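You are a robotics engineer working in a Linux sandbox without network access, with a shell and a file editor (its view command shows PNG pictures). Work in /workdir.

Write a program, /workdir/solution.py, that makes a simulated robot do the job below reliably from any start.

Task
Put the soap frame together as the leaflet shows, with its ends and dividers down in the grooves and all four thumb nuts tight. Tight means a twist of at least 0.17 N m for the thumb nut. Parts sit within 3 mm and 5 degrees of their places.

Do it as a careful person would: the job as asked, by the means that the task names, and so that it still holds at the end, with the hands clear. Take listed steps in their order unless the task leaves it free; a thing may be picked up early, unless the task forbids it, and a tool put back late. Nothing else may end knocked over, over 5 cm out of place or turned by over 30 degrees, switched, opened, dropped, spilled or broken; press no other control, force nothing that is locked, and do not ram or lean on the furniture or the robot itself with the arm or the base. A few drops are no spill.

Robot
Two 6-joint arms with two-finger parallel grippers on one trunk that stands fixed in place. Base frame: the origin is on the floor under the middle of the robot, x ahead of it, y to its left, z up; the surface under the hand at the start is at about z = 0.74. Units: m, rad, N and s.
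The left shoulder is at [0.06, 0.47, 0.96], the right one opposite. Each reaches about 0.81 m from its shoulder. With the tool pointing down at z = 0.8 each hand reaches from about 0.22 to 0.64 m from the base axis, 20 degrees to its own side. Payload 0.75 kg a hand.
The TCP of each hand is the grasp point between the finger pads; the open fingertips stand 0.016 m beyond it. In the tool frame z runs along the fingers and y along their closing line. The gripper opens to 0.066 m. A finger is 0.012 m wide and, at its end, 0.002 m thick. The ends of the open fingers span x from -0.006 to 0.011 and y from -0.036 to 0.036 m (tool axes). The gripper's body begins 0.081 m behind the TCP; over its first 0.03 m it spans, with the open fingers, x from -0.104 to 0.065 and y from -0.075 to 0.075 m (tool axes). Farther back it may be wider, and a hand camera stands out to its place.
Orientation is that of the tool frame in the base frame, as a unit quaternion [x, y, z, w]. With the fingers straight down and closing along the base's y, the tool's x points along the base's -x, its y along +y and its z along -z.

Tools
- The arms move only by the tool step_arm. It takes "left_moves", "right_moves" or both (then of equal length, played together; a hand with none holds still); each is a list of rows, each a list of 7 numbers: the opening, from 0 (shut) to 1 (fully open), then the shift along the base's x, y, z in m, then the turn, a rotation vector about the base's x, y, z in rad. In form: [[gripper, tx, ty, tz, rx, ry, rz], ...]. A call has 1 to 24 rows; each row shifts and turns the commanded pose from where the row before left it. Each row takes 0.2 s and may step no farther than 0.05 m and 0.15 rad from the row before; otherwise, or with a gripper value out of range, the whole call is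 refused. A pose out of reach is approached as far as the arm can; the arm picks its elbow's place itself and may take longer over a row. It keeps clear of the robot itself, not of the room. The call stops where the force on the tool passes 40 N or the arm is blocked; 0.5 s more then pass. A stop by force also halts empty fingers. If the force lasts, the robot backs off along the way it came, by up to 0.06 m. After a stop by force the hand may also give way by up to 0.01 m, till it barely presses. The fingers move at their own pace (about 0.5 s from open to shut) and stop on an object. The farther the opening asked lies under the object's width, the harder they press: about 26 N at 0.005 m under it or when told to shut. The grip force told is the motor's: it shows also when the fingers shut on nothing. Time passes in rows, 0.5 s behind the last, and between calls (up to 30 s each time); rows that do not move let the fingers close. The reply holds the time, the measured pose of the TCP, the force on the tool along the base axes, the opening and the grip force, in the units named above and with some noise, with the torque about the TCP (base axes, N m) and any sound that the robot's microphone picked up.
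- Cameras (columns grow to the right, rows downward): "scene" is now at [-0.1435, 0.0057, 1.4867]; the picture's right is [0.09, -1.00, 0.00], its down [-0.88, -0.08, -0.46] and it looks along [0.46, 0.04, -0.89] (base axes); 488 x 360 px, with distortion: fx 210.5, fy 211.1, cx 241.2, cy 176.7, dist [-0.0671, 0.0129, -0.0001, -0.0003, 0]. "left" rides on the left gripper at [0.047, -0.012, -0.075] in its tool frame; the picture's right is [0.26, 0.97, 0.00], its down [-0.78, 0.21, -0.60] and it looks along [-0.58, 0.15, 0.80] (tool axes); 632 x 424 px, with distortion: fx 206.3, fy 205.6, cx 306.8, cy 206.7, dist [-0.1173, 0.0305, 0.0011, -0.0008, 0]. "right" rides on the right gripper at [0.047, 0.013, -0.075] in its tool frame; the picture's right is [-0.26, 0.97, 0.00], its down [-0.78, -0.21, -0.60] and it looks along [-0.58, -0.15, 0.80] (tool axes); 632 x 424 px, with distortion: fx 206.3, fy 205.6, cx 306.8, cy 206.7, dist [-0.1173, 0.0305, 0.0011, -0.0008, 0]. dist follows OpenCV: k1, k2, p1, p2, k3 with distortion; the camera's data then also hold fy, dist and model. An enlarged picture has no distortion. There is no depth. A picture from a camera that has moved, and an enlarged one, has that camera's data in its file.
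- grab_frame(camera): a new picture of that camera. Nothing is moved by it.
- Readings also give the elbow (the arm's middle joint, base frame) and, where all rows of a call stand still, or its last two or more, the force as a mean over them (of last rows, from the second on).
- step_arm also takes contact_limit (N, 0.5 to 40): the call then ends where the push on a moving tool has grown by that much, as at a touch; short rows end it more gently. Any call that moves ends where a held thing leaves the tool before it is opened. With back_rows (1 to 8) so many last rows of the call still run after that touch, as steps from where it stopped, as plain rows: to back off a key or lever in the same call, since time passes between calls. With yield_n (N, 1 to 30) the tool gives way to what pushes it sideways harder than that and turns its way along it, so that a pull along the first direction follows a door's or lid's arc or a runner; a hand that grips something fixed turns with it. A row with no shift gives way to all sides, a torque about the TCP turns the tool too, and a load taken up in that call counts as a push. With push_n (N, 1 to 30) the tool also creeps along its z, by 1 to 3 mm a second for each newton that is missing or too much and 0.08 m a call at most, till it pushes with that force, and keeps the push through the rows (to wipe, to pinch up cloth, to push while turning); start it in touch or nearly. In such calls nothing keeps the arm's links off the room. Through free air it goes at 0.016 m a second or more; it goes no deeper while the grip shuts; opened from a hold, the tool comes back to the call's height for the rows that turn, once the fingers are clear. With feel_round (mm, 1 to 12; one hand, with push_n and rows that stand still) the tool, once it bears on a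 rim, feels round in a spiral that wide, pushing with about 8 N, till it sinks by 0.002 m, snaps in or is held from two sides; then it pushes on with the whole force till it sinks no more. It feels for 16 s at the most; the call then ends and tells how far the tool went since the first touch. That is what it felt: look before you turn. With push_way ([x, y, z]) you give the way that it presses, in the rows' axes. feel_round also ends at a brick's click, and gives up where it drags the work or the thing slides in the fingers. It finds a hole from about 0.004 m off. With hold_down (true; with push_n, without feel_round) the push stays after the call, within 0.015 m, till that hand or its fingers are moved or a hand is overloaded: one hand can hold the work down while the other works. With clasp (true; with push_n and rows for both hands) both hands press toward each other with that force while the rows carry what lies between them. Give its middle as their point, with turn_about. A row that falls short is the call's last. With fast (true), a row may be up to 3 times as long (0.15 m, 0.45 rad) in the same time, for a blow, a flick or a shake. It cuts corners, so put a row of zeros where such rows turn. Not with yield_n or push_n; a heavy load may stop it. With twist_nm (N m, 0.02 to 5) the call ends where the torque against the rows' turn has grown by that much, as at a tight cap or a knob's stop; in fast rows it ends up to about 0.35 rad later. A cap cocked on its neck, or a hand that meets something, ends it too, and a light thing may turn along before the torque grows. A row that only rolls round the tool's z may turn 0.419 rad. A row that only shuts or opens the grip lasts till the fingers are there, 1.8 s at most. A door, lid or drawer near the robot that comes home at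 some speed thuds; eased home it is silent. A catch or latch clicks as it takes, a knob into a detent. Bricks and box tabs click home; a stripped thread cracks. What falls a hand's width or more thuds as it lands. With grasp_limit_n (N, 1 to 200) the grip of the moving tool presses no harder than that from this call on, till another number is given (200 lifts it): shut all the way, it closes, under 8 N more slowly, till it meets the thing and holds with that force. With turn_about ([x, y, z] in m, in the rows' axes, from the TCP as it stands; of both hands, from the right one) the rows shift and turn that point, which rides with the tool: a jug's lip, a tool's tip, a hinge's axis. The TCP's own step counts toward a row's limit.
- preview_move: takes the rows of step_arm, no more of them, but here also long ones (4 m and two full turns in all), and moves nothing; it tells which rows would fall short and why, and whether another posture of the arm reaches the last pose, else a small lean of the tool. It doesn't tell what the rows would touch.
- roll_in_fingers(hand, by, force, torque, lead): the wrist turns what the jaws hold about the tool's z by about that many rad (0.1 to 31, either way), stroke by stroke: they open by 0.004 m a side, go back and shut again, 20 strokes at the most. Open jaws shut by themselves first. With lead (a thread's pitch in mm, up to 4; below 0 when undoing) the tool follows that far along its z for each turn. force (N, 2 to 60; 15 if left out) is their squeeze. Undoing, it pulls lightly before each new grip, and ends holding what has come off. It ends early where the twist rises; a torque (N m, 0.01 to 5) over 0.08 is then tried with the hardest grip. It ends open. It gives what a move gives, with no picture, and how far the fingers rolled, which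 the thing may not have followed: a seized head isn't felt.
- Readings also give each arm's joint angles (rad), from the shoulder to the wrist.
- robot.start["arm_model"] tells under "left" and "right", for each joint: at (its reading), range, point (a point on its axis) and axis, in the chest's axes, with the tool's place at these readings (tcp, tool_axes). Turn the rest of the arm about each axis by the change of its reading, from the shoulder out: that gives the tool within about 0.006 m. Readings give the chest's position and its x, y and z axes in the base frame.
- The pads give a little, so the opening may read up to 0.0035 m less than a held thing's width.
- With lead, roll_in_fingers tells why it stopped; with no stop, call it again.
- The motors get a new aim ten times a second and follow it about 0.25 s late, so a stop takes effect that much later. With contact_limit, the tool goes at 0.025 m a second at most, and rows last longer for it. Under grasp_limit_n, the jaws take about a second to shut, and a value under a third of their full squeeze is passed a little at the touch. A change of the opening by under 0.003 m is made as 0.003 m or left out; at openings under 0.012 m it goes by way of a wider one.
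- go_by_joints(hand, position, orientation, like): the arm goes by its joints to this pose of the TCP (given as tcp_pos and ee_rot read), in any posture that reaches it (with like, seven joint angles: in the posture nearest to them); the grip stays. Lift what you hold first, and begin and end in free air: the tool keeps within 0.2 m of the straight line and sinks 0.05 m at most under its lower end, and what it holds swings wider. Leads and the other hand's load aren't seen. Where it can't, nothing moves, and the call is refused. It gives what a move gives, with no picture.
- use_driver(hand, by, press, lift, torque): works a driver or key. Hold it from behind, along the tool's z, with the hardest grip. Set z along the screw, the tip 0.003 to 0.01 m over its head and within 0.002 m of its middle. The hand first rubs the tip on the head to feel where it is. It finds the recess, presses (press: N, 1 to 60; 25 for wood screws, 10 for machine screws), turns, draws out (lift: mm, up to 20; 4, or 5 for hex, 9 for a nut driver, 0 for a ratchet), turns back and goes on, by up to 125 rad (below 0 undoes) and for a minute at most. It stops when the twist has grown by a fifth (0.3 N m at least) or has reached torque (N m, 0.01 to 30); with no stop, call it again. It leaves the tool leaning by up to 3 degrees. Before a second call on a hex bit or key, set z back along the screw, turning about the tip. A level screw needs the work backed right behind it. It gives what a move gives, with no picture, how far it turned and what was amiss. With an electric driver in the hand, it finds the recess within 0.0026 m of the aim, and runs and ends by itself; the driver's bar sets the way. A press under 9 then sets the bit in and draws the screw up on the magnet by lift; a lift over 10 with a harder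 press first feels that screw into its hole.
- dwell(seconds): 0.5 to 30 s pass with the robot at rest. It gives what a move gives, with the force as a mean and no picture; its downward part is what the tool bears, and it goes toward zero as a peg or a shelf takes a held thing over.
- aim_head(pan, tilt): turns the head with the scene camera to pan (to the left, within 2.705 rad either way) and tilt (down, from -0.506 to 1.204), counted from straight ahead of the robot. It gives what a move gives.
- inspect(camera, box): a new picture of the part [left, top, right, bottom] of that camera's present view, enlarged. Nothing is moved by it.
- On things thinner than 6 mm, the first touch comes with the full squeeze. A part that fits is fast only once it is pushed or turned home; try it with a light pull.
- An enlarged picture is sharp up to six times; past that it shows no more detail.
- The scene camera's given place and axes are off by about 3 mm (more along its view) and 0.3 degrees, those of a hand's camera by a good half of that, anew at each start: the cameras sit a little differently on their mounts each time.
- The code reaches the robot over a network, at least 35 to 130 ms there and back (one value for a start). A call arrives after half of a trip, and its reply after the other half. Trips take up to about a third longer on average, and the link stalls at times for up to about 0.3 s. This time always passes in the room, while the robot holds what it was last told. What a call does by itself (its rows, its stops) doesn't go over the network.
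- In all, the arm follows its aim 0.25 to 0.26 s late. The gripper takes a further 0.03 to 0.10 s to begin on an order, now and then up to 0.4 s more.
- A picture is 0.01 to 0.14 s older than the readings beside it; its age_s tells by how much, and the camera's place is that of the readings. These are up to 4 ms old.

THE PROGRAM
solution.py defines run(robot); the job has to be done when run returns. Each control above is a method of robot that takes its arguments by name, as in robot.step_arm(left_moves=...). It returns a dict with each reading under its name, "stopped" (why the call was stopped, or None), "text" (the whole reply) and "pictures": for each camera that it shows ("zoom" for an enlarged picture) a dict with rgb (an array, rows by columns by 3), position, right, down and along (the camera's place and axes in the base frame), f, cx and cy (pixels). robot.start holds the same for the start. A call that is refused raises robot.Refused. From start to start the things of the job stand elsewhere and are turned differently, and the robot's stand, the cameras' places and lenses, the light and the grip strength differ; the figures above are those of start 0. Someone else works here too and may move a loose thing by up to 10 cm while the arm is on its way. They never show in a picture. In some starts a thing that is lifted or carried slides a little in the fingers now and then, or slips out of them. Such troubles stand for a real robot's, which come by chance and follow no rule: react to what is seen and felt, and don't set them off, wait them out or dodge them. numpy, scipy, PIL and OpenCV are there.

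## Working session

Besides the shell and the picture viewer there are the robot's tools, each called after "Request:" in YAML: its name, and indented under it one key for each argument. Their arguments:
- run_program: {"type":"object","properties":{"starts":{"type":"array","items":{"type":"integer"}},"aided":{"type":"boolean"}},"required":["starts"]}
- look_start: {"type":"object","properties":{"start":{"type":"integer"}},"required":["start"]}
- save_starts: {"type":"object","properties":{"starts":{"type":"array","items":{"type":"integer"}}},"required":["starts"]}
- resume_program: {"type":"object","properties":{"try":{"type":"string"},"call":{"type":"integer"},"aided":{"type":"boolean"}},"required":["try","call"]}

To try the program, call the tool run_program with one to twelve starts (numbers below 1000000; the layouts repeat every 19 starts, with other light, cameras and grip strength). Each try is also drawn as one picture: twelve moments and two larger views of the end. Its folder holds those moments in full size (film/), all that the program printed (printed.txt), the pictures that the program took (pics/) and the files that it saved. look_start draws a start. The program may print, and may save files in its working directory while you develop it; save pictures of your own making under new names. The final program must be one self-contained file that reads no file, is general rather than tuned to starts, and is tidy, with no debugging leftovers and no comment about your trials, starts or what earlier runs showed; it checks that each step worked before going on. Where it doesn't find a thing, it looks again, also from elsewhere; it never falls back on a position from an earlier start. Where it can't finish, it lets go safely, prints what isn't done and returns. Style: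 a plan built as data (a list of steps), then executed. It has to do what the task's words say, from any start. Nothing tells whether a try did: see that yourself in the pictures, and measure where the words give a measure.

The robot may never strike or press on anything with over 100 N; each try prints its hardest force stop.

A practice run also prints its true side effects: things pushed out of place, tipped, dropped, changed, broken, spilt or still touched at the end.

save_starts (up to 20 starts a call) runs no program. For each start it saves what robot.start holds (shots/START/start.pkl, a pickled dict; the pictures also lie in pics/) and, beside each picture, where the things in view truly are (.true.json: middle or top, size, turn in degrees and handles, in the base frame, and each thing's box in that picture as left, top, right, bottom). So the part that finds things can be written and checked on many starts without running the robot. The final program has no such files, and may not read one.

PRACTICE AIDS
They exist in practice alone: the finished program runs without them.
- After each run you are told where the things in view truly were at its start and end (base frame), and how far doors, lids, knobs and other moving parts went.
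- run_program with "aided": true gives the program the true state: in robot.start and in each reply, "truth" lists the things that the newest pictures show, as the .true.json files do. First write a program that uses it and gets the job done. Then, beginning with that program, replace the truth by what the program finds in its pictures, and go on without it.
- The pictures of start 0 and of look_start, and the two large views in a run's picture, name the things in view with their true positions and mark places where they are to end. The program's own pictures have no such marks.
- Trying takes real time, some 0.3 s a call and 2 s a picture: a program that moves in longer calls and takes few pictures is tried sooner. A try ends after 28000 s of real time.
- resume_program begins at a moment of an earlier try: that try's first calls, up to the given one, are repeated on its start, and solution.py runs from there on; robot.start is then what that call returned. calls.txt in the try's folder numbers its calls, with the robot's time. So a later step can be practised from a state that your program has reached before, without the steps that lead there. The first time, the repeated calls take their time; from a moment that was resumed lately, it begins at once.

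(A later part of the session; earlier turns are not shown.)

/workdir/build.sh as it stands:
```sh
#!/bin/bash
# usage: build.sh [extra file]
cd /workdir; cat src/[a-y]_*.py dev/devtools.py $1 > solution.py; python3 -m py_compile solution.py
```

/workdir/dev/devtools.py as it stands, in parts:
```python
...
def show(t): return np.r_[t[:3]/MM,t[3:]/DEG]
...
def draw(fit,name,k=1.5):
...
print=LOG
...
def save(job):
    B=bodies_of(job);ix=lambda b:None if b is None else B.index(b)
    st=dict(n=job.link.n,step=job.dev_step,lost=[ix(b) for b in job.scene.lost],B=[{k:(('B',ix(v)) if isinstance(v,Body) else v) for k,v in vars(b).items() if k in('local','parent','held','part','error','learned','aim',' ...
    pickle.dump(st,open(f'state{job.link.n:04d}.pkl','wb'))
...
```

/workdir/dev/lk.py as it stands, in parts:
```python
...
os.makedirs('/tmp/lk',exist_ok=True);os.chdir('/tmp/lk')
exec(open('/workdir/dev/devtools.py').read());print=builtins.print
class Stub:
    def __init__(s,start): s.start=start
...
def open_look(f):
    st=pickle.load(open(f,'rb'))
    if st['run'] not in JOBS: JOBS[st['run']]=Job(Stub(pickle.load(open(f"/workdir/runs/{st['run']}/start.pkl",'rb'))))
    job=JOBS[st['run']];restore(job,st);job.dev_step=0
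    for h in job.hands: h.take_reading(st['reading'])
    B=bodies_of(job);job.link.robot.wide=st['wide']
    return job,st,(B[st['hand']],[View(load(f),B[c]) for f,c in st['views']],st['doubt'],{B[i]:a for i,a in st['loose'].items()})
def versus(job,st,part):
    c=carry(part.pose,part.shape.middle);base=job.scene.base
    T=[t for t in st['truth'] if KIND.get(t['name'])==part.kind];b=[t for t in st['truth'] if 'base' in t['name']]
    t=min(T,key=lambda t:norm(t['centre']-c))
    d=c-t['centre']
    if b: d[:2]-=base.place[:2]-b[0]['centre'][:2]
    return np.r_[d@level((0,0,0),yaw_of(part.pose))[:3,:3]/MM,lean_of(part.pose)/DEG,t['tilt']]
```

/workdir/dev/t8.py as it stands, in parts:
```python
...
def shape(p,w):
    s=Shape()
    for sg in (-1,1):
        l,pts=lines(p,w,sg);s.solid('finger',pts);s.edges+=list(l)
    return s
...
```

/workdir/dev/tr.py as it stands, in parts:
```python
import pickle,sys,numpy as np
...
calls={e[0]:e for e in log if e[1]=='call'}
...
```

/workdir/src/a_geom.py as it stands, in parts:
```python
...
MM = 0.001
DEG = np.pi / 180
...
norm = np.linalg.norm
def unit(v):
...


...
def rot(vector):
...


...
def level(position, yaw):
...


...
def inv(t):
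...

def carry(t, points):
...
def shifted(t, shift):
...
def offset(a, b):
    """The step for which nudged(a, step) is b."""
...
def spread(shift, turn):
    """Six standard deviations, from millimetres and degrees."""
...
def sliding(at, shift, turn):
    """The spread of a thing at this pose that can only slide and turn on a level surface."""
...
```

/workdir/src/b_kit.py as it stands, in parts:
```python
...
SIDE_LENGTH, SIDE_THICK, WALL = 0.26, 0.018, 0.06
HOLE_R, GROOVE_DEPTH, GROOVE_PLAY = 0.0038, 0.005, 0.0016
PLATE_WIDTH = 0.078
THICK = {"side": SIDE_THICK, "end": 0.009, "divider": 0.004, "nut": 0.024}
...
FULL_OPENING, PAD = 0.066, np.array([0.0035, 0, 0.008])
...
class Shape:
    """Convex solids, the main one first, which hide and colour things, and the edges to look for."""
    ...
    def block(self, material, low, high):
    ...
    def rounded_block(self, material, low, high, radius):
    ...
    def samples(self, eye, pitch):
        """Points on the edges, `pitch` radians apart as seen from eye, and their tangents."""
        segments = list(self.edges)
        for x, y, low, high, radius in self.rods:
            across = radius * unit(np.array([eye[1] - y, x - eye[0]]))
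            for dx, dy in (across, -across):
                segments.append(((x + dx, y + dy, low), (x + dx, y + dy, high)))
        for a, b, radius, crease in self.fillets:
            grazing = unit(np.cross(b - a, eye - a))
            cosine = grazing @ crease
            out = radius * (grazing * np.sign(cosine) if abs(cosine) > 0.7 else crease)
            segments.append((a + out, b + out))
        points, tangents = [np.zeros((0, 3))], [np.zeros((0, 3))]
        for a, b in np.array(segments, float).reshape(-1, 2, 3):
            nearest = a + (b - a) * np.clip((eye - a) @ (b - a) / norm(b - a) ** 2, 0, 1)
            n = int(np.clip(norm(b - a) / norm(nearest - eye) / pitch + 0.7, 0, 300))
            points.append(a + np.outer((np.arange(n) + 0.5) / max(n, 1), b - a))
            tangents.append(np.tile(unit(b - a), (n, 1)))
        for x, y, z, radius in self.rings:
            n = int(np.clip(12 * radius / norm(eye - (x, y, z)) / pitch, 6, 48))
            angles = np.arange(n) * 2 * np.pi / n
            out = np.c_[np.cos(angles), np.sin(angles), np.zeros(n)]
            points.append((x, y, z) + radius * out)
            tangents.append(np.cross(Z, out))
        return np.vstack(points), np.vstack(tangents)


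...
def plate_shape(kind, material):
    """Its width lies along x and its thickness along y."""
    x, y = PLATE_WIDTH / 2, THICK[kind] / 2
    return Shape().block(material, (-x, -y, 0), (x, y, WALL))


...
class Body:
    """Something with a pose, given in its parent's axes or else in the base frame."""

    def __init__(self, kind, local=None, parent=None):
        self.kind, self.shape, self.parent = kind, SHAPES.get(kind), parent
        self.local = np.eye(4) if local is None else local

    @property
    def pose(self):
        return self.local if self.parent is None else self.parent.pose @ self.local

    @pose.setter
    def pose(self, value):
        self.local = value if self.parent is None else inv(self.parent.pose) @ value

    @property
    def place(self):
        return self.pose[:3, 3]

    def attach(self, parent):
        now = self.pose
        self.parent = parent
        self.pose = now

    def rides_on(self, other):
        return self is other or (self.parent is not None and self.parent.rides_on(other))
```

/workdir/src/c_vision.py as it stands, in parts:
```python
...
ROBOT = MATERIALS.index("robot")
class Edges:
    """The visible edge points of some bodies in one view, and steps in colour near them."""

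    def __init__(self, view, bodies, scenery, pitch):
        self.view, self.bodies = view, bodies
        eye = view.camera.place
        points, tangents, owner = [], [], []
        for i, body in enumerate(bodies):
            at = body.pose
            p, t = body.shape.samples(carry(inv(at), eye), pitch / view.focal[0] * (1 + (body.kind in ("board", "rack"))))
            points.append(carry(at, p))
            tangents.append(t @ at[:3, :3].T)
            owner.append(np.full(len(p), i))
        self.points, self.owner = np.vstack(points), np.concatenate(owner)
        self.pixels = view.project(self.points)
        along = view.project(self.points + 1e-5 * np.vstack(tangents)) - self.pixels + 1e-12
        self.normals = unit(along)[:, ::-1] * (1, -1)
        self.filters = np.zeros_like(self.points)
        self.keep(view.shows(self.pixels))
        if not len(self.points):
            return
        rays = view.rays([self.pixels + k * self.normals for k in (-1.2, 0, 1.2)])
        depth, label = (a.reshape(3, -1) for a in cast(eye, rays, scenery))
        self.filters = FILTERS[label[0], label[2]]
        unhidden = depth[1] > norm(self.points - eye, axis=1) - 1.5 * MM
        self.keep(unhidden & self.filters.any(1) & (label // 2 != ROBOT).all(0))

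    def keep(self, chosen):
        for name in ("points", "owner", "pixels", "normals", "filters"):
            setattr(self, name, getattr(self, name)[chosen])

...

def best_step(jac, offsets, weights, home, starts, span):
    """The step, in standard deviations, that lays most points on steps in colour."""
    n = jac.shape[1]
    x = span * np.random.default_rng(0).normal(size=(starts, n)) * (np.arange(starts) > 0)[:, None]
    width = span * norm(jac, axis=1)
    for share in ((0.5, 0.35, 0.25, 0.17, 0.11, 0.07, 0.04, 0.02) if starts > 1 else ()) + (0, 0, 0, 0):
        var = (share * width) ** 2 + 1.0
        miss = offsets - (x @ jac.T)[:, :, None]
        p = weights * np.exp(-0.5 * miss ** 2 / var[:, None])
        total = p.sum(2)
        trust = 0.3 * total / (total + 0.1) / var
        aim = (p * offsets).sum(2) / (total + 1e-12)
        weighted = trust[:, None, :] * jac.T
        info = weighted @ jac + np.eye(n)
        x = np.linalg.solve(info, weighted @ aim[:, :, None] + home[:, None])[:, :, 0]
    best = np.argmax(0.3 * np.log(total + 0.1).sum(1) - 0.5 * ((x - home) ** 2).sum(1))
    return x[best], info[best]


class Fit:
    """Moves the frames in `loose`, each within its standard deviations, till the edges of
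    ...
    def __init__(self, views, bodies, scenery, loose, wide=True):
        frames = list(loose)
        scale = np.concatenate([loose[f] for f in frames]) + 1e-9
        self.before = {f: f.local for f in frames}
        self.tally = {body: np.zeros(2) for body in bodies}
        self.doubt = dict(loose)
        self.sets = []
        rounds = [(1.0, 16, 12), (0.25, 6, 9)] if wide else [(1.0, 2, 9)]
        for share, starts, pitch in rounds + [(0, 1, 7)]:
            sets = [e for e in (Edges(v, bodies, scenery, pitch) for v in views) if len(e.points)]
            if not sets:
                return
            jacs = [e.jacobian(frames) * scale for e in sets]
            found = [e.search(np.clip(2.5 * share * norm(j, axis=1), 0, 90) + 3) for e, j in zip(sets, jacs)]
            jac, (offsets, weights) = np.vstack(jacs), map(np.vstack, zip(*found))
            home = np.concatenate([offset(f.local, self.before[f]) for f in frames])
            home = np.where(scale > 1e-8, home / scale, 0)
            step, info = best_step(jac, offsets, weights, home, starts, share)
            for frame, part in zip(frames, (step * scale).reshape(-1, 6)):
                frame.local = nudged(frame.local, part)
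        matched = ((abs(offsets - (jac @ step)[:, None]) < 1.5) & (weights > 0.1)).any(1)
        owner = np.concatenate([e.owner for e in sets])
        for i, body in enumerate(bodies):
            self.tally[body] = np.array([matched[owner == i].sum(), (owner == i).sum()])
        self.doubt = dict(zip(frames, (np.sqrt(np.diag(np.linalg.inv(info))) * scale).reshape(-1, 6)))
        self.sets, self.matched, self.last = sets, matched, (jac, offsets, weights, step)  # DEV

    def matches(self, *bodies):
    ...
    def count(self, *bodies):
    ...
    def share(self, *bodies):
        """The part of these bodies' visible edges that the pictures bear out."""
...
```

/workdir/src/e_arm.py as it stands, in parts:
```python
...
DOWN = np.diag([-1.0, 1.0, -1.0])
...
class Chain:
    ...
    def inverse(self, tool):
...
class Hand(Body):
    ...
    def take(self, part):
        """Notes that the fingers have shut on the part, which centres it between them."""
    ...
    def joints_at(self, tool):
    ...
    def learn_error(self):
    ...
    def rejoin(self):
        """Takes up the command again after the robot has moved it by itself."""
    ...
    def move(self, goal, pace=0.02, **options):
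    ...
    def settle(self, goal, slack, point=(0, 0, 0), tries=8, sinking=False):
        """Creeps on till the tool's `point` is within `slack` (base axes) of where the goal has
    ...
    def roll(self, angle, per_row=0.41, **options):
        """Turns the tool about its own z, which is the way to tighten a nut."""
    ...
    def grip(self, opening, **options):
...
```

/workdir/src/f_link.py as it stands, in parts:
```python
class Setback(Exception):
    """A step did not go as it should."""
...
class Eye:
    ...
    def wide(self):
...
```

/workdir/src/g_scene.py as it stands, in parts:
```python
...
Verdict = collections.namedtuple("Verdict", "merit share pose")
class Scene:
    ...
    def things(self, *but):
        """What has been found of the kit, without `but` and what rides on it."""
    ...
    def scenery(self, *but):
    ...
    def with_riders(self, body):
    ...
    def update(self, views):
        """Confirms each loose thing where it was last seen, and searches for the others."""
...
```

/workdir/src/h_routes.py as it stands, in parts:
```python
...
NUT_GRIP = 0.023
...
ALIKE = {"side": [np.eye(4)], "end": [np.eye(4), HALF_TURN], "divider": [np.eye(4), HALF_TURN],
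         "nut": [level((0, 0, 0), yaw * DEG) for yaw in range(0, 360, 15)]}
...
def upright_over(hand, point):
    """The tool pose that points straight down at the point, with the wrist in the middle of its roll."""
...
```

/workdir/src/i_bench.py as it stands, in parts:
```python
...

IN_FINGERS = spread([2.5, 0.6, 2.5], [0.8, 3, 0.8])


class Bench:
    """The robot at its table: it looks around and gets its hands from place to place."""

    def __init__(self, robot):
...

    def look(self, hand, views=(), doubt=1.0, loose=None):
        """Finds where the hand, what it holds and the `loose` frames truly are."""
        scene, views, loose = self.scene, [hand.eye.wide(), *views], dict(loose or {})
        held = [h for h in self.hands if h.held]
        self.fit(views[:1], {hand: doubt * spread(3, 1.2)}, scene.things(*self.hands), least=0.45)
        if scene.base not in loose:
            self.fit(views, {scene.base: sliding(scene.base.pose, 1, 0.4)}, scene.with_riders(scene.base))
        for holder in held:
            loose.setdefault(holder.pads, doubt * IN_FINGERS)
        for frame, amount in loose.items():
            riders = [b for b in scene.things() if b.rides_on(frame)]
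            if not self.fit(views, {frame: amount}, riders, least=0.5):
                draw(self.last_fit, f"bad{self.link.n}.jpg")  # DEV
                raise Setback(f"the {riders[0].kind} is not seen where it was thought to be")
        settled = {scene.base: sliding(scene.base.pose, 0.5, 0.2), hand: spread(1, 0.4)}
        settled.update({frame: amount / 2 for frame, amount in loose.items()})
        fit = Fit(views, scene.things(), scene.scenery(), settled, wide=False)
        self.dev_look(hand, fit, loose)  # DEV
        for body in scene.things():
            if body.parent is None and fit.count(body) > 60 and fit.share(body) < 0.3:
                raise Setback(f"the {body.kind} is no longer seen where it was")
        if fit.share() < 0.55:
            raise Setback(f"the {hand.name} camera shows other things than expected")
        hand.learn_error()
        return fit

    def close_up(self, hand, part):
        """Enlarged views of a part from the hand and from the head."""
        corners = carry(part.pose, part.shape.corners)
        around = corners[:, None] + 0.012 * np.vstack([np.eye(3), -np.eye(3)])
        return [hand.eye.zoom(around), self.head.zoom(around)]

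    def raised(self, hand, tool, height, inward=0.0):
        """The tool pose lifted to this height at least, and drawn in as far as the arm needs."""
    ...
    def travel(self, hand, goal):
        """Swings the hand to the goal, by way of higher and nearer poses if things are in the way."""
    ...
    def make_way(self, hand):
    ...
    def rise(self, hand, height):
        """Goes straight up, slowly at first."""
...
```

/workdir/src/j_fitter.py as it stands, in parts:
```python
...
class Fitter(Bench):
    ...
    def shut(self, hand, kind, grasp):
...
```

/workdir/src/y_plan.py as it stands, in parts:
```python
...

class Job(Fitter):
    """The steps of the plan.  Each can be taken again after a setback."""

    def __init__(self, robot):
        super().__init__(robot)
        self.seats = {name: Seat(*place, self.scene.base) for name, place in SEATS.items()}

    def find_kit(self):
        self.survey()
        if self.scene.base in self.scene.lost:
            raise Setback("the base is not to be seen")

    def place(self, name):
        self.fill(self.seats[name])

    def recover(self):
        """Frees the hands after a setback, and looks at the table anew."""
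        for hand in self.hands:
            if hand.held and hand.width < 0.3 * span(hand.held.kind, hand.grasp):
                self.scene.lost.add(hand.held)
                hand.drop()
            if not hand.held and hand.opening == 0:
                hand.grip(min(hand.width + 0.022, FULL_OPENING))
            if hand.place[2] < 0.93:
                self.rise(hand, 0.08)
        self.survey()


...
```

View /tmp/a.png

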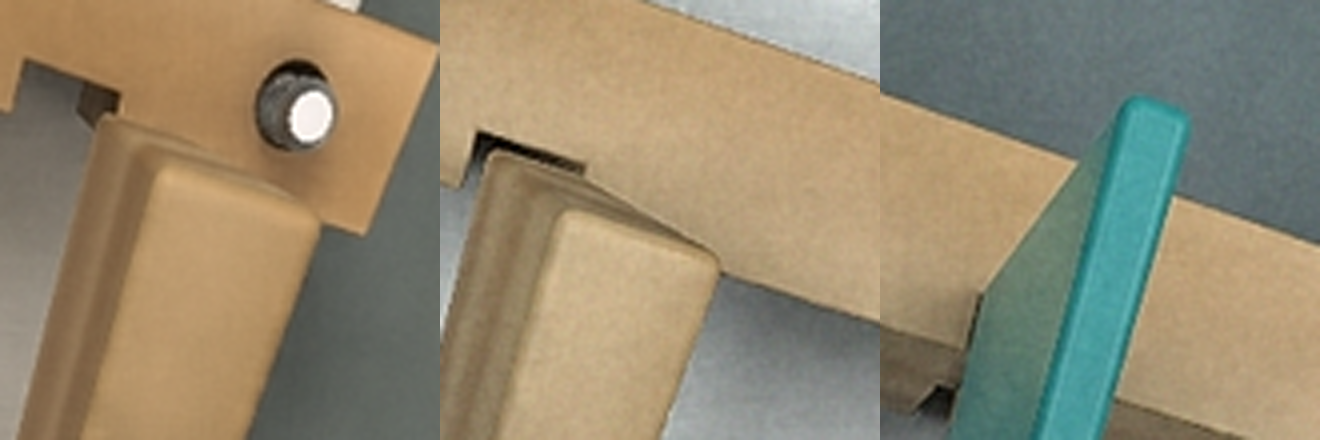

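```bash
cd /workdir && cp -r src /tmp/src_015 && python3 - <<'E'
import re
def sub(f,a,b,n=1):
    s=open(f).read();assert s.count(a)>=1,(f,a);open(f,'w').write(s.replace(a,b) if n==0 else s.replace(a,b,n))
f='src/b_kit.py'
sub(f,'''    x, y = PLATE_WIDTH / 2, THICK[kind] / 2
    return Shape().block(material, (-x, -y, 0), (x, y, WALL))''','''    size = np.array([PLATE_WIDTH, THICK[kind], WALL])
    return Shape().rounded_block(material, size * (-0.5, -0.5, 0), size * (0.5, 0.5, 1), PLATE_ROUNDING)''')
sub(f,'PLATE_WIDTH = 0.078','PLATE_WIDTH, PLATE_ROUNDING = 0.078, 0.001')
sub(f,'''        """Points on the edges, `pitch` radians apart as seen from eye, and their tangents."""''','''        """For each edge: points on it, `pitch` radians apart as seen from eye, and their tangents."""''')
sub(f,'''        points, tangents = [np.zeros((0, 3))], [np.zeros((0, 3))]
        for a, b in np.array(segments, float).reshape(-1, 2, 3):
            nearest = a + (b - a) * np.clip((eye - a) @ (b - a) / norm(b - a) ** 2, 0, 1)
            n = int(np.clip(norm(b - a) / norm(nearest - eye) / pitch + 0.7, 0, 300))
            points.append(a + np.outer((np.arange(n) + 0.5) / max(n, 1), b - a))
            tangents.append(np.tile(unit(b - a), (n, 1)))
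''','''        for a, b in np.array(segments, float).reshape(-1, 2, 3):
            nearest = a + (b - a) * np.clip((eye - a) @ (b - a) / norm(b - a) ** 2, 0, 1)
            pitches = norm(np.cross(b - a, nearest - eye)) / norm(nearest - eye) ** 2 / pitch
            n = int(min(pitches + 1.5, 3 * pitches, 200))
            yield a + np.outer((np.arange(n) + 0.5) / max(n, 1), b - a), np.tile(unit(b - a), (n, 1))
''')
sub(f,'''            points.append((x, y, z) + radius * out)
            tangents.append(np.cross(Z, out))
        return np.vstack(points), np.vstack(tangents)
''','''            yield (x, y, z) + radius * out, np.cross(Z, out)
''')
f='src/c_vision.py'
sub(f,'''    def __init__(self, view, bodies, scenery, pitch):
        self.view, self.bodies = view, bodies
        eye = view.camera.place
        points, tangents, owner = [], [], []
        for i, body in enumerate(bodies):
            at = body.pose
            p, t = body.shape.samples(carry(inv(at), eye), pitch / view.focal[0] * (1 + (body.kind in ("board", "rack"))))
            points.append(carry(at, p))
            tangents.append(t @ at[:3, :3].T)
            owner.append(np.full(len(p), i))
        self.points, self.owner = np.vstack(points), np.concatenate(owner)
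''','''    def __init__(self, view, bodies, scenery, pitch, rough):
        self.view, self.bodies = view, bodies
        eye = view.camera.place
        points, tangents, names = [], [], []
        for i, body in enumerate(bodies):
            at, sparse = body.pose, body.kind in ("board", "rack")
            for p, t in body.shape.samples(carry(inv(at), eye), pitch / view.focal[0] * (1 + sparse)):
                points.append(carry(at, p))
                tangents.append(t @ at[:3, :3].T)
                names.append((i, len(names)))
        self.points = np.vstack(points)
        self.owner, self.edge = np.repeat(names, [len(p) for p in points], axis=0).T
''')
sub(f,'''        self.keep(unhidden & self.filters.any(1) & (label // 2 != ROBOT).all(0))
''','''        self.keep(unhidden & self.filters.any(1) & (label // 2 != ROBOT).all(0))
        self.blur = np.take(rough, self.owner) * view.focal[0] / norm(self.points - eye, axis=1)
        self.worth = 1 / (0.5 + np.bincount(self.edge)[self.edge] / 2 * (0.1 + self.blur ** 2))
''')
sub(f,'("points", "owner", "pixels"','("points", "owner", "edge", "pixels"')
sub(f,'''    """The visible edge points of some bodies in one view, and steps in colour near them."""
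''','''    """The visible edge points of some bodies in one view, and steps in colour near them.

    The points of one edge err together, by as much as their body is `rough`, so each is worth
    the less the longer and nearer that edge is.
    """
''')
sub(f,'def best_step(jac, offsets, weights, home, starts, span):','def best_step(jac, offsets, weights, worth, blur, home, starts, span):')
sub(f,'var = (share * width) ** 2 + 1.0','var = (share * width) ** 2 + blur ** 2 + 1.0')
sub(f,'trust = 0.3 * total / (total + 0.1) / var','trust = worth * total / (total + 0.1) * (blur ** 2 + 1.0) / var')
sub(f,'np.argmax(0.3 * np.log(total + 0.1).sum(1)','np.argmax(np.log(total + 0.1) @ worth')
sub(f,'''        self.sets = []
''','''        self.sets = []  # DEV
        rough = [(0.12 if body in loose else 0.3 if any(map(body.rides_on, loose)) else 0.7) * MM for body in bodies]
''')
sub(f,'Edges(v, bodies, scenery, pitch)','Edges(v, bodies, scenery, pitch, rough)')
sub(f,'''            step, info = best_step(jac, offsets, weights, home, starts, share)''','''            worth, blur, owner = np.hstack([(e.worth, e.blur, e.owner) for e in sets])
            step, info = best_step(jac, offsets, weights, worth, blur, home, starts, share)''')
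sub(f,'''< 1.5) & (weights > 0.1)).any(1)
        owner = np.concatenate([e.owner for e in sets])
        for i, body in enumerate(bodies):
            self.tally[body] = np.array([matched[owner == i].sum(), (owner == i).sum()])''','''< 1.4 + blur[:, None]) & (weights > 0.1)).any(1)
        for i, body in enumerate(bodies):
            self.tally[body] = np.array([matched & (owner == i), owner == i]) @ worth''')
sub(f,'''offset(f.local, self.before[f]) for f in frames''','''offset(f.local, self.before[f] if f.home is None else f.home) for f in frames''')
sub('src/b_kit.py','''        self.local = np.eye(4) if local is None else local
''','''        self.local = np.eye(4) if local is None else local
        self.home = None
''')
sub('src/b_kit.py','''    """Something with a pose, given in its parent's axes or else in the base frame."""''','''    """Something with a pose, given in its parent's axes or else in the base frame.  A part
    that sits in the frame also has a home, the middle of its play there."""''')
sub(f,'(0.12 if body in loose else 0.3','(0.12 if body in loose or body.parent and body.parent.kind == "pads" else 0.3')
E
cat > dev/sub.py <<'E'
def sub(f,a,b,n=1):
    f=f if '/' in f else __import__('glob').glob(f'/workdir/src/{f}_*.py')[0]
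    s=open(f).read();assert s.count(a)>=1,(f,a);open(f,'w').write(s.replace(a,b) if n==0 else s.replace(a,b,n))
def between(f,a,b,new):
    f=f if '/' in f else __import__('glob').glob(f'/workdir/src/{f}_*.py')[0]
    s=open(f).read();i=s.index(a);j=s.index(b,i+1) if b else len(s);open(f,'w').write(s[:i]+new+s[j:])
E
cat > dev/t20.py <<'E'
exec(open('/workdir/dev/lk.py').read())
Bench.dev_look=lambda *a:None
R={};last=None
for f in sorted(glob.glob('/workdir/looks/'+sys.argv[1]+'*.pkl')):
    if 'start4' in f and 130<int(f[-8:-4])<365: continue
    job,st,args=open_look(f);h=args[0]
    if not h.held: continue
    if last and last[0]==st['run']: job.scene.base.pose=last[1]
    for s in job.seats.values():
        if s.part:
            s.part.home=min((s.local@t for t in ALIKE[s.kind]),key=lambda t:norm(offset(t,s.part.local)));s.part.local=s.part.home
            args[3].pop(s.part,None)
    for p in job.scene.parts:
        if p.parent is not job.scene.base: p.home=None
    b=versus(job,st,h.held);t=time.time()
    try: fit=job.look(*args);s='%.2f'%fit.share(h.held);draw(fit,f[-16:-4].strip('_')+'.jpg',1)
    except Setback as e: s='fail'
    last=st['run'],job.scene.base.pose
    v=versus(job,st,h.held)
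    if len(sys.argv)>2 and (sys.argv[2]=='v' or s=='fail' or abs(v[:3]).max()>1.5): print(f[-16:-4],h.held.kind[:3],v,s,'%.1fs'%(time.time()-t))
    if s!='fail': R.setdefault((st['run'],h.held.kind),[]).append(np.r_[v[:3],v[3]-v[4],float(s)*100])
for k,v in R.items():
    v=np.array(v);g=abs(v[:,:3]).max(1)<4
    print(k,len(v),'bad',(~g).sum(),'mean',v[g].mean(0) if g.any() else '','sd',v[g].std(0) if g.any() else '')
E
python3 - <<'E'
exec(open('/workdir/dev/sub.py').read())
between('i','    def look(self','    def close_up','''    def find_in_fingers(self, hand, views, doubt):
        """Fits what the hand holds; if it is not near its last place, in every way it can have swung."""
        pads, last, best = hand.pads, hand.pads.local, None
        swings = [(0, doubt)] + [(swing * DEG, 2) for swing in sorted(range(-72, 73, 12), key=abs)] + [(0, 5)]
        for swing, reach in swings:
            pads.local = last @ pose(rotation=rot(Y * swing))
            fit = Fit(views, [hand.held], self.scene.scenery(), {pads: IN_FINGERS * (reach, 1, reach, 1, reach, 1)})
            self.last_fit = fit  # DEV
            verdict = Verdict(fit.share() ** 3 * fit.matches(), fit.share(), pads.local)
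            if best is None or verdict.merit > 1.3 * best.merit:
                best = verdict
            if best.share > CLEARLY[hand.held.kind]:
                break
        seen = best.share > CLEARLY[hand.held.kind] - 0.2
        pads.local = best.pose if seen else last
        return seen

    def look(self, hand, views=(), doubt=1.0, loose=None):
        """Finds where the hand, what it holds, the frame and the `loose` things truly are."""
        scene, views, loose = self.scene, [hand.eye.wide(), *views], dict(loose or {})
        self.fit(views[:1], {hand: doubt * spread(3, 1.2)}, scene.things(*self.hands), least=0.45)
        if scene.base not in loose:
            self.fit(views, {scene.base: sliding(scene.base.pose, 1, 0.4)}, scene.with_riders(scene.base))
        for frame, amount in loose.items():
            riders = [b for b in scene.things() if b.rides_on(frame)]
            if not self.fit(views, {frame: amount}, riders, least=0.5):
                draw(self.last_fit, f"bad{self.link.n}.jpg")  # DEV
                raise Setback(f"the {riders[0].kind} is not seen where it was thought to be")
        if hand.held and not self.find_in_fingers(hand, views, doubt):
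            draw(self.last_fit, f"bad{self.link.n}.jpg")  # DEV
            raise Setback(f"the {hand.held.kind} is not seen in the {hand.name} fingers")
        settled = {scene.base: sliding(scene.base.pose, 0.5, 0.2), hand: spread(1.5, 0.5)}
        settled.update({part: PLAY[part.kind] for part in scene.things() if part.home is not None})
        settled.update({holder.pads: IN_FINGERS / 2 for holder in self.hands if holder.held})
        settled.update({frame: amount / 2 for frame, amount in loose.items()})
        fit = Fit(views, scene.things(), scene.scenery(), settled, wide=False)
        self.dev_look(hand, fit, loose)  # DEV
        for body in scene.things():
            if body.parent is None and fit.count(body) > 30 and fit.share(body) < 0.3:
                raise Setback(f"the {body.kind} is no longer seen where it was")
        if fit.share() < 0.55:
            raise Setback(f"the {hand.name} camera shows other things than expected")
        hand.learn_error()
        return fit

''')
sub('i','''IN_FINGERS = spread([2.5, 0.6, 2.5], [0.8, 3, 0.8])
''','''IN_FINGERS = spread([2.5, 0.6, 2.5], [0.8, 3, 0.8])
PLAY = {"side": spread([0.6, 0.6, 0], [0, 0, 0.25]), "end": spread([0.8, 0.7, 0], [0.4, 0, 0.7]),
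        "divider": spread([0.8, 0.7, 0], [0.7, 0, 0.7]), "nut": spread([0, 0, 0.5], 0)}
# The share of a part's edges that a good fit finds; a nut's knurl hides more of them.
CLEARLY = {"side": 0.8, "end": 0.8, "divider": 0.8, "nut": 0.62}
''')
E
OMP_NUM_THREADS=1 python3 dev/t20.py 015 b | tr -s ' '
```

```text
start12_0204 div [-1.5 0. -0.4 21.9 21. ] 0.90 0.5s
_start4_0368 sid [-0.2 0.2 2.9 0.5 1. ] 0.97 0.5s
('015_start12', 'side') 6 bad 0 mean [ 0.3 -0.1 0.7 0.1 94.8] sd [0.3 0.3 0.3 0.3 0.9]
('015_start12', 'end') 6 bad 0 mean [-0.2 0.4 -0. 0.1 94.2] sd [0.4 0.3 0.6 0.5 2.6]
('015_start12', 'divider') 15 bad 0 mean [-0.2 0.2 0. -0.2 95.4] sd [0.5 0.3 0.3 0.4 2.4]
('015_start12', 'nut') 3 bad 0 mean [ 0.2 0.6 -0.1 -1.2 85.7] sd [0. 0.4 0.5 0.4 1.2]
('015_start17', 'side') 8 bad 0 mean [ 0.4 -0. 0.2 0.1 94. ] sd [0.2 0.2 0.2 0.3 1.6]
('015_start17', 'end') 10 bad 0 mean [ 0.1 0.3 0.3 -0.2 89.1] sd [0.6 0.5 0.2 0.3 6.3]
('015_start4', 'side') 18 bad 0 mean [ 0. -0.2 0.3 -0.1 97.6] sd [0.4 0.4 0.7 0.3 1.7]
```

```bash
cd /workdir && cat runs/015_start4/detail.txt | cut -c1-150 | tr -s ' ' | sed 's/derr \[[^]]*\]//; s/side:0\.[0-9]* //g' | awk '$1>=355 && $1<=410' ; python3 dev/tr.py 015_start4 side 368 374 379 384 389 394 399 402 | cut -c1-200 | sed "s/'size[^]]*],//" | grep -v '0.769, 0.829'; grep settled runs/015_start4/detail.txt | tr -s ' '| head -12
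```

```text
357 settled in 8 [-0.5 -1.3 74.1 -0.4 -0.4 0.3] sunk [-0.3 -0.6 71.9 -0.1 -0.6 0.5]
362 look l  sh 0.94 pads:[ 0.3 0.5 12.7 0.1 0.2 0.2]0.95
365 settled in 2 [-0.4 -1.5 78.3 -0.4 0.5 -0.1] sunk [ 1.3 0.2 67.6 0.9 0.2 0.4]
368 look l  sh 0.94 pads:[ 0.3 0.5 12.8 0.2 -0.3 0.1]0.95
368 seen [ 1.3 0.2 68.9 0.5 -0.1 0.2]
369 down [ 1.3 -2.4 56. -0.2 -0. 0.1]
370 down [ 1.1 -6.2 53.1 -1.3 0.1 0. ]
374 look l  sh 0.97 pads:[-0.2 0.4 8.5 -1.7 -0.4 -0.1]0.99
375 down [ 1.4 -4.4 54.9 -2.5 0.2 0.3]
379 look l  sh 0.96 pads:[-0.2 0.4 8.1 -3. -1. 0. ]1.00
380 down [ 3. -4.7 54.3 -0.3 -1.6 0.6]
384 look l  sh 0.93 pads:[-0.2 0.4 7.7 -3.3 0.5 0.1]1.00
385 down [ 1.5 -7.3 49.5 -2.2 -0.4 0.4]
389 look l  sh 0.93 pads:[-0.9 -0. 2.5 -5.7 0.6 0.1]1.00
390 down [ 0.8 -5.1 50.7 -1.9 0.8 0.2]
394 look l  sh 0.95 pads:[-1.1 -0.5 -1.1 -6.5 -0.6 0.2]0.99
395 down [ 1.5 -5.2 50.9 -2.2 -0.1 0.4]
399 look l  sh 0.95 pads:[-1.7 -1.1 -5.7 -6.5 -0.6 0.2]1.00
403 t292 pick left 3 (0,-12)
407 look l  sh 0.91 end:0.98
409 look l  sh 0.86 end:0.99
368 grab_frame [  0.7  43.4 180. ] {'centre': [0.417, 0.188, 0.866],  'yaw': 65.0, 'tilt': 1, 'foot_top_z': [0.836, 0.897]}
374 grab_frame [  0.   45.6 180. ] {'centre': [0.419, 0.187, 0.855],  'yaw': 64.0, 'tilt': 1, 'foot_top_z': [0.825, 0.885]}
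379 grab_frame [  0.4  44.7 180. ] {'centre': [0.418, 0.187, 0.855],  'yaw': 64.0, 'tilt': 1, 'foot_top_z': [0.825, 0.885]}
384 grab_frame [  0.9  46.1 180. ] {'centre': [0.42, 0.186, 0.855],  'yaw': 64.0, 'tilt': 1, 'foot_top_z': [0.825, 0.885]}
384 grab_frame [  1.4 -43.8   0. ] {'centre': [0.339, 0.225, 0.801],  'yaw': -116.0, 'tilt': 1, 'foot_top_z': [0.77, 0.831]}
389 grab_frame [  0.9  46.1 180. ] {'centre': [0.42, 0.186, 0.855],  'yaw': 64.0, 'tilt': 1, 'foot_top_z': [0.825, 0.885]}
389 grab_frame [  0.9 -42.9   0. ] {'centre': [0.34, 0.225, 0.801],  'yaw': -116.0, 'tilt': 1, 'foot_top_z': [0.77, 0.831]}
394 grab_frame [  0.4  44.7 180. ] {'centre': [0.42, 0.186, 0.855],  'yaw': 64.0, 'tilt': 0, 'foot_top_z': [0.825, 0.885]}
399 grab_frame [  1.3  45.2 180. ] {'centre': [0.421, 0.185, 0.855],  'yaw': 64.0, 'tilt': 2, 'foot_top_z': [0.825, 0.886]}
399 grab_frame [  1.4 -43.8   0. ] {'centre': [0.341, 0.224, 0.801],  'yaw': -116.0, 'tilt': 1, 'foot_top_z': [0.77, 0.831]}
402 step_arm [  0.9  46.1 180. ] {'centre': [0.421, 0.185, 0.855],  'yaw': 64.0, 'tilt': 1, 'foot_top_z': [0.825, 0.885]}
36 settled in 5 [ 0.2 1.7 77.2 0.6 -0.2 0.1] sunk [-0.6 -1.2 66.7 -0.9 0.2 0.3]
77 settled in 8 [ 0.6 1.2 75.4 0.2 0.4 0. ] sunk [ 1. 1.6 72.1 0.7 0.2 0.1]
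90 settled in 7 [-1.1 -1.7 81.8 -1.4 -0.3 0.1] sunk [-0.1 0.9 71.8 0. -0.6 0.1]
100 settled in 4 [-0.3 -0.7 78. -0.3 0. 0. ] sunk [-0.4 -1.2 72.2 0.1 -0.1 0. ]
108 settled in 2 [-2.5 0.3 76. -0.3 0.4 -0. ] sunk [-2.6 -0. 72.4 0. 0.2 0.1]
116 settled in 2 [-0.7 -0.3 78.8 -0.9 0.2 -0. ] sunk [-0.4 1.2 72. 0. 0. 0. ]
124 settled in 2 [ 0.6 -0.3 80.4 -0.9 -0.2 -0.1] sunk [ 1.1 1.6 72.1 0. -0.4 0. ]
134 settled in 4 [-0.9 -0.4 78.6 -0.8 0.4 -0.1] sunk [-0.4 0.6 72.1 -0.1 0.3 -0.2]
148 settled in 8 [-0.1 -1.8 77.2 -0.3 -0.1 -0.1] sunk [ 0.2 -1.2 72.1 0.2 -0.2 0. ]
169 settled in 2 [-0.5 -1.5 78.6 -0.4 0.4 -0.1] sunk [-0. -0.5 72.1 0.4 0.3 -0.1]
183 settled in 8 [ 0.1 -1.3 75.1 -0.3 -0.2 0.1] sunk [ 1. 0.5 71.4 0.3 -0.3 0.1]
193 settled in 4 [ 0.6 -1.7 78.8 -0.6 0.5 -0.1] sunk [ 1.7 0.4 70.2 0.5 0.3 0.1]
```

View /tmp/lk/start4_0394.jpg

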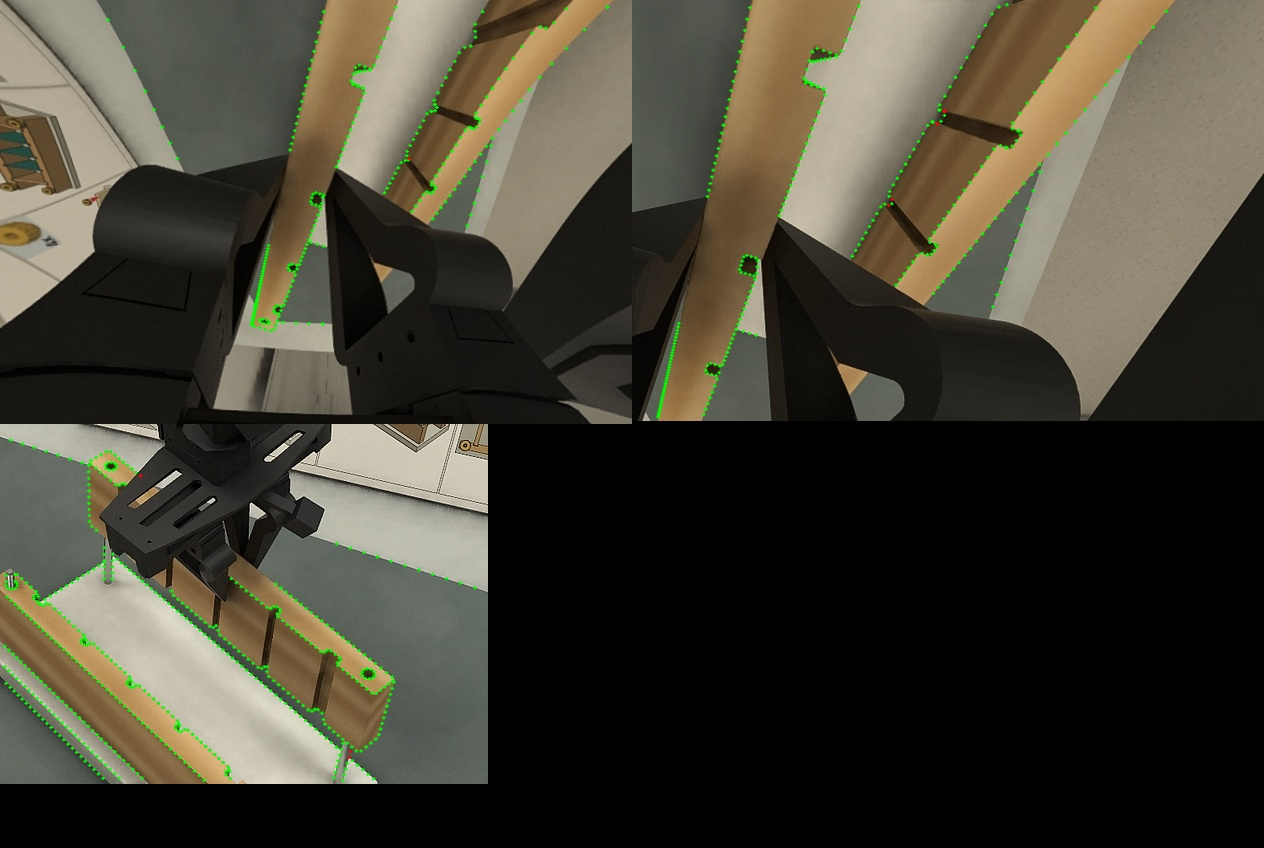

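```bash
cd /workdir && python3 dev/tr.py 015_start17 side 54 59 | cut -c1-200 | head -4; cat dev/x7.py; cat dev/x6.py | head -40
```

```text
54 grab_frame [-82.7 264.4 112. ] {'centre': [0.444, 0.499, 0.779], 'size': [0.26, 0.018, 0.06], 'yaw': 94.0, 'tilt': 0, 'foot_top_z': [0.749, 0.809]}
54 grab_frame [  1.6  43.6 180. ] {'centre': [0.456, 0.263, 0.848], 'size': [0.26, 0.018, 0.06], 'yaw': 162.0, 'tilt': 3, 'foot_top_z': [0.81, 0.886]}
59 grab_frame [-82.7 264.4 112. ] {'centre': [0.444, 0.499, 0.779], 'size': [0.26, 0.018, 0.06], 'yaw': 94.0, 'tilt': 0, 'foot_top_z': [0.749, 0.809]}
59 grab_frame [  1.6  43.6 180. ] {'centre': [0.456, 0.263, 0.848], 'size': [0.26, 0.018, 0.06], 'yaw': 162.0, 'tilt': 3, 'foot_top_z': [0.81, 0.886]}
class Fake:
    def __init__(s,robot):
        s.r=robot;s.start=pickle.load(open('/workdir/shots/0/start.pkl','rb'))
    def __getattr__(s,n): return getattr(s.r,n)
def run(robot):
    print(list(robot.start)[-4:], __name__)
    link=Link(Fake(robot))
    for h in link.hands: h.take_reading(robot.start)
    L=link.hands[0]
    L.rejoin()
    L.opening=0
    try: exp(robot,link)
    finally: pickle.dump(link.log,open('log.pkl','wb'))
def exp(robot,link):
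    np.set_printoptions(precision=1)
    L,R=link.hands
    T0=L.read
    def st(tag):
        r=link.last
        print(link.n,tag,r['time_s'],show(gap(T0,L.read))[:3],'q6 %.3f lag %.0f tz %.2f w %.1f'%(L.q[5],(L.chain.inverse(L.aim)-L.q)[5]*1e3,r['left_wrist_torque'][2],L.width*1e3),r['stopped'] or '',[l for l in r['text'].split('\n') if 'ound' in l] or '')
    def roll(a,step=0.41,**o):
        try: L.roll(a,step,**o)
        except Setback as e: return e
    L.relax();st('relax')
    for i in range(6):
        T=L.pose
        L.grip(0.036)
        roll(L.q[5]-2.7)
        L.settle(pose(T[:3,3]-Z*0.0003,T[:3,:3]@rot(Z*offset(T,L.pose)[5])),spread([.5,.5,1],[1,1,5]),tries=3)
        L.eye.zoom(carry(L.pose,[[a,b,.015] for a in(-.02,.02) for b in(-.03,.03)]))
        L.grip(0);st('shut')
        s=None
        for a in ([5.4] if i<2 else [0.15]*36):
            roll(a)
            if (L.chain.inverse(L.aim)-L.q)[5]<-0.03: s=1;break
        st('turned')
        if s: break
    for k in range(30):
        roll(0.02);st(' wind')
        if abs(link.last['left_wrist_torque'][2])>0.6: break
    for k in range(10): roll(-0.015);st(' unwind')
    L.grip(0.05);L.move(shifted(L.pose,Z*0.06));L.eye.wide()
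class Fake:
    def __init__(s,robot):
        s.r=robot;s.start=pickle.load(open('/workdir/shots/0/start.pkl','rb'))
    def __getattr__(s,n): return getattr(s.r,n)
def run(robot):
    print(list(robot.start)[-4:], __name__)
    link=Link(Fake(robot))
    for h in link.hands: h.take_reading(robot.start)
    L=link.hands[0]
    for l in pickle.load(open('/workdir/runs/010_start0/log.pkl','rb')):
        if l[0]<=90 and l[1]=='call' and 'left_moves' in l[3]:
            for r in l[3]['left_moves']: L.aim=pose(L.aim[:3,3]+r[1:4],rot(r[4:])@L.aim[:3,:3])
        if l[0]<=90 and l[1]=='follow' and l[2]=='left': L.learned=l[6]
    L.opening=0
    try: exp(robot,link)
    finally: pickle.dump(link.log,open('log.pkl','wb'))
def exp(robot,link):
    np.set_printoptions(precision=1)
    L,R=link.hands
    T0=L.read
    def st(tag):
        r=link.last
        print(link.n,tag,r['time_s'],show(gap(T0,L.read))[:3],'q6 %.3f lag %.0f tz %.2f w %.1f'%(L.q[5],(L.chain.inverse(L.aim)-L.q)[5]*1e3,r['left_wrist_torque'][2],L.width*1e3),r['stopped'] or '',[l for l in r['text'].split('\n') if 'ound' in l] or '')
    def roll(a,step=0.41,**o):
        try: L.roll(a,step,**o)
        except Setback as e: return e
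    L.relax();st('relax')
    for i in range(10):
        T=L.pose
        L.grip(0.036);st('open')
        roll(L.q[5]-2.7);st('back')
        L.settle(pose(T[:3,3]-Z*0.001,T[:3,:3]@rot(Z*offset(T,L.pose)[5])),spread([.5,.5,1],[1,1,5]),tries=3);st('settled')
        if i%2==0: L.eye.zoom(carry(L.pose,[[a,b,.015] for a in(-.02,.02) for b in(-.03,.03)]))
        L.grip(0);st('shut')
        s=None
        for k in range(3):
            s=roll(1.8,0.25,twist_nm=0.15);st(' turn')
            if s: break
        if s: break
    for k in range(14):
```

```bash
cd /workdir && cat > src/k_nuts.py <<'E'
# ---------------------------------------------------------------- turning nuts

TURNING_OPENING, WRIST_SWING = 0.046, 2.7


class Tightener(Fitter):
    """Runs nuts down their studs, stroke by stroke of the wrist."""

    def wound_back(self, hand, nut, lift=0.0):
        """The tool pose over the nut from which the wrist has its whole stroke before it."""
        tool = upright_over(hand, nut.place + Z * lift)
        tool[2, 3] = max(tool[2, 3] + NUT_GRIP - 2 * MM, carry(nut.parent.pose, nut.home[:3, 3])[2] + NUT_GRIP)
        return tool @ level((0, 0, 0), hand.joints_at(tool)[5] - WRIST_SWING)

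    def look_at_nut(self, hand, nut, doubt):
        self.look(hand, self.close_up(hand, nut)[:1], doubt)

    def reach_for_nut(self, hand, nut):
        self.make_way(hand)
        hand.opening = TURNING_OPENING
        self.travel(hand, self.raised(hand, self.wound_back(hand, nut, 0.04), 0))
        self.look_at_nut(hand, nut, 1)
        hand.move(self.wound_back(hand, nut), pace=0.008)

    def grip_nut(self, hand, nut):
        self.look_at_nut(hand, nut, 0.5)
        n = self.link.n  # DEV
        hand.settle(self.wound_back(hand, nut), spread([0.5, 0.5, 1], [0.8, 0.8, 6]), (0, 0, PAD[2]), tries=6)
        print(self.link.n, " settled in", self.link.n - n, show(offset(self.wound_back(hand, nut), hand.pose)), "nut z %.2f" % (1000 * (nut.local - nut.home)[2, 3]))  # DEV
        self.shut(hand, "nut", pose(rotation=DOWN))


E
python3 - <<'E'
exec(open('/workdir/dev/sub.py').read())
sub('y','class Job(Fitter)','class Job(Tightener)')
sub('i','"nut": spread([0, 0, 0.5], 0)','"nut": spread([0, 0, 4], 0)')
sub('/workdir/dev/devtools.py',"'tight')","'tight','home')")
E
cat > dev/cfg.py <<'E'
RESUME=('015_start12',354)
def homes(job):
    for s in job.seats.values():
        if s.part:
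            s.part.home=min((s.local@t for t in ALIKE[s.kind]),key=lambda t:norm(offset(t,s.part.local)));s.part.local=shifted(s.part.home,Z*0.007*(s.kind=='nut'))
def st(job,h,tag):
    r=job.link.last
    print(job.link.n,tag,'q6 %.3f lag %.0f tz %.2f w %.1f'%(h.q[5],(h.chain.inverse(h.aim)-h.q)[5]*1e3,r[h.name+'_wrist_torque'][2],h.width*1e3),(h.place-job.seats['first nut'].place)*1000,r['stopped'] or '',[l for l in r['text'].split('\n') if 'ound' in l] or '')
def EXP(job):
    homes(job)
    nut=job.seats['first nut'].part;h=job.hands[0]
    job.reach_for_nut(h,nut)
    for i in range(12):
        job.grip_nut(h,nut);st(job,h,'shut')
        hit=0
        for k in range(3 if i<5 else 9):
            save(job);h.roll(1.8 if i<5 else 0.6)
            if i>=5 or k==2: st(job,h,' turn')
            if (h.chain.inverse(h.aim)-h.q)[5]<-0.04: hit+=1
            if hit>2: break
        if hit: h.rejoin()
        h.grip(TURNING_OPENING)
        if hit: break
        h.roll(h.q[5]-WRIST_SWING)
    job.rise(h,0.05);job.look_at_nut(h,nut,1)
E
./build.sh dev/cfg.py
```

```text
(no output)
```

Request:
resume_program:
  try: "015_start12"
  call: 354
  aided: true

```text
start 12: the program ran to its end; ended at 497 s after 108 calls; force stops 0; side effects: lm nut0 is still touched; picture: runs/016_start12/film.png
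truly, at the start (base frame, m): studded frame base middle [0.412, 0.237, 0.795], turned 81.0 degrees; grooved side middle [0.413, 0.566, 0.779], turned -80.0 degrees; grooved side middle [0.599, 0.564, 0.779], turned 134.0 degrees; end board middle [0.373, 0.055, 0.779], turned -90.0 degrees; end board middle [0.373, 0.009, 0.779], turned -90.0 degrees; divider middle [0.373, -0.037, 0.779], turned -90.0 degrees; divider middle [0.373, -0.083, 0.779], turned -90.0 degrees; divider middle [0.373, -0.129, 0.779], turned -90.0 degrees; thumb nut middle [0.605, 0.159, 0.757], turned -88.0 degrees; thumb nut middle [0.326, -0.19, 0.75], turned 175.0 degrees; thumb nut middle [0.564, 0.109, 0.757], turned -165.0 degrees; thumb nut middle [0.596, -0.074, 0.757], turned 81.0 degrees; soap frame work board middle [0.453, 0.24, 0.751], turned -90.0 degrees
truly, at the end (base frame, m): studded frame base middle [0.414, 0.235, 0.801], turned 80.0 degrees; grooved side middle [0.458, 0.227, 0.8], turned 80.0 degrees; grooved side middle [0.372, 0.242, 0.809], turned -100.0 degrees; end board middle [0.399, 0.142, 0.804], turned -100.0 degrees; end board middle [0.432, 0.327, 0.805], turned 80.0 degrees; divider middle [0.408, 0.189, 0.804], turned 80.0 degrees; divider middle [0.416, 0.235, 0.804], turned -100.0 degrees; divider middle [0.424, 0.28, 0.804], turned -100.0 degrees; thumb nut middle [0.441, 0.111, 0.838], turned 177.0 degrees; thumb nut middle [0.326, -0.19, 0.75], turned 174.0 degrees; thumb nut middle [0.564, 0.109, 0.757], turned -165.0 degrees; thumb nut middle [0.596, -0.074, 0.757], turned 81.0 degrees; soap frame work board middle [0.453, 0.24, 0.751], turned -90.0 degrees; soap frame leaflet middle [0.753, 0.209, 0.873], turned -86.0 degrees
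CRASH ^^^^^^^^^^^^^^^^^^^^^^^^^^^^^^^^^^^^
  File "solution.py", line 876, in send
    raise Setback(f"the {self.name} arm was stopped: {reply['stopped']}")
<run_path>.Setback: the left arm was stopped: stopped in row 2 (left hand): the held thing left the tool; the commanded pose is now the measured one

real 196 cpu 6
```

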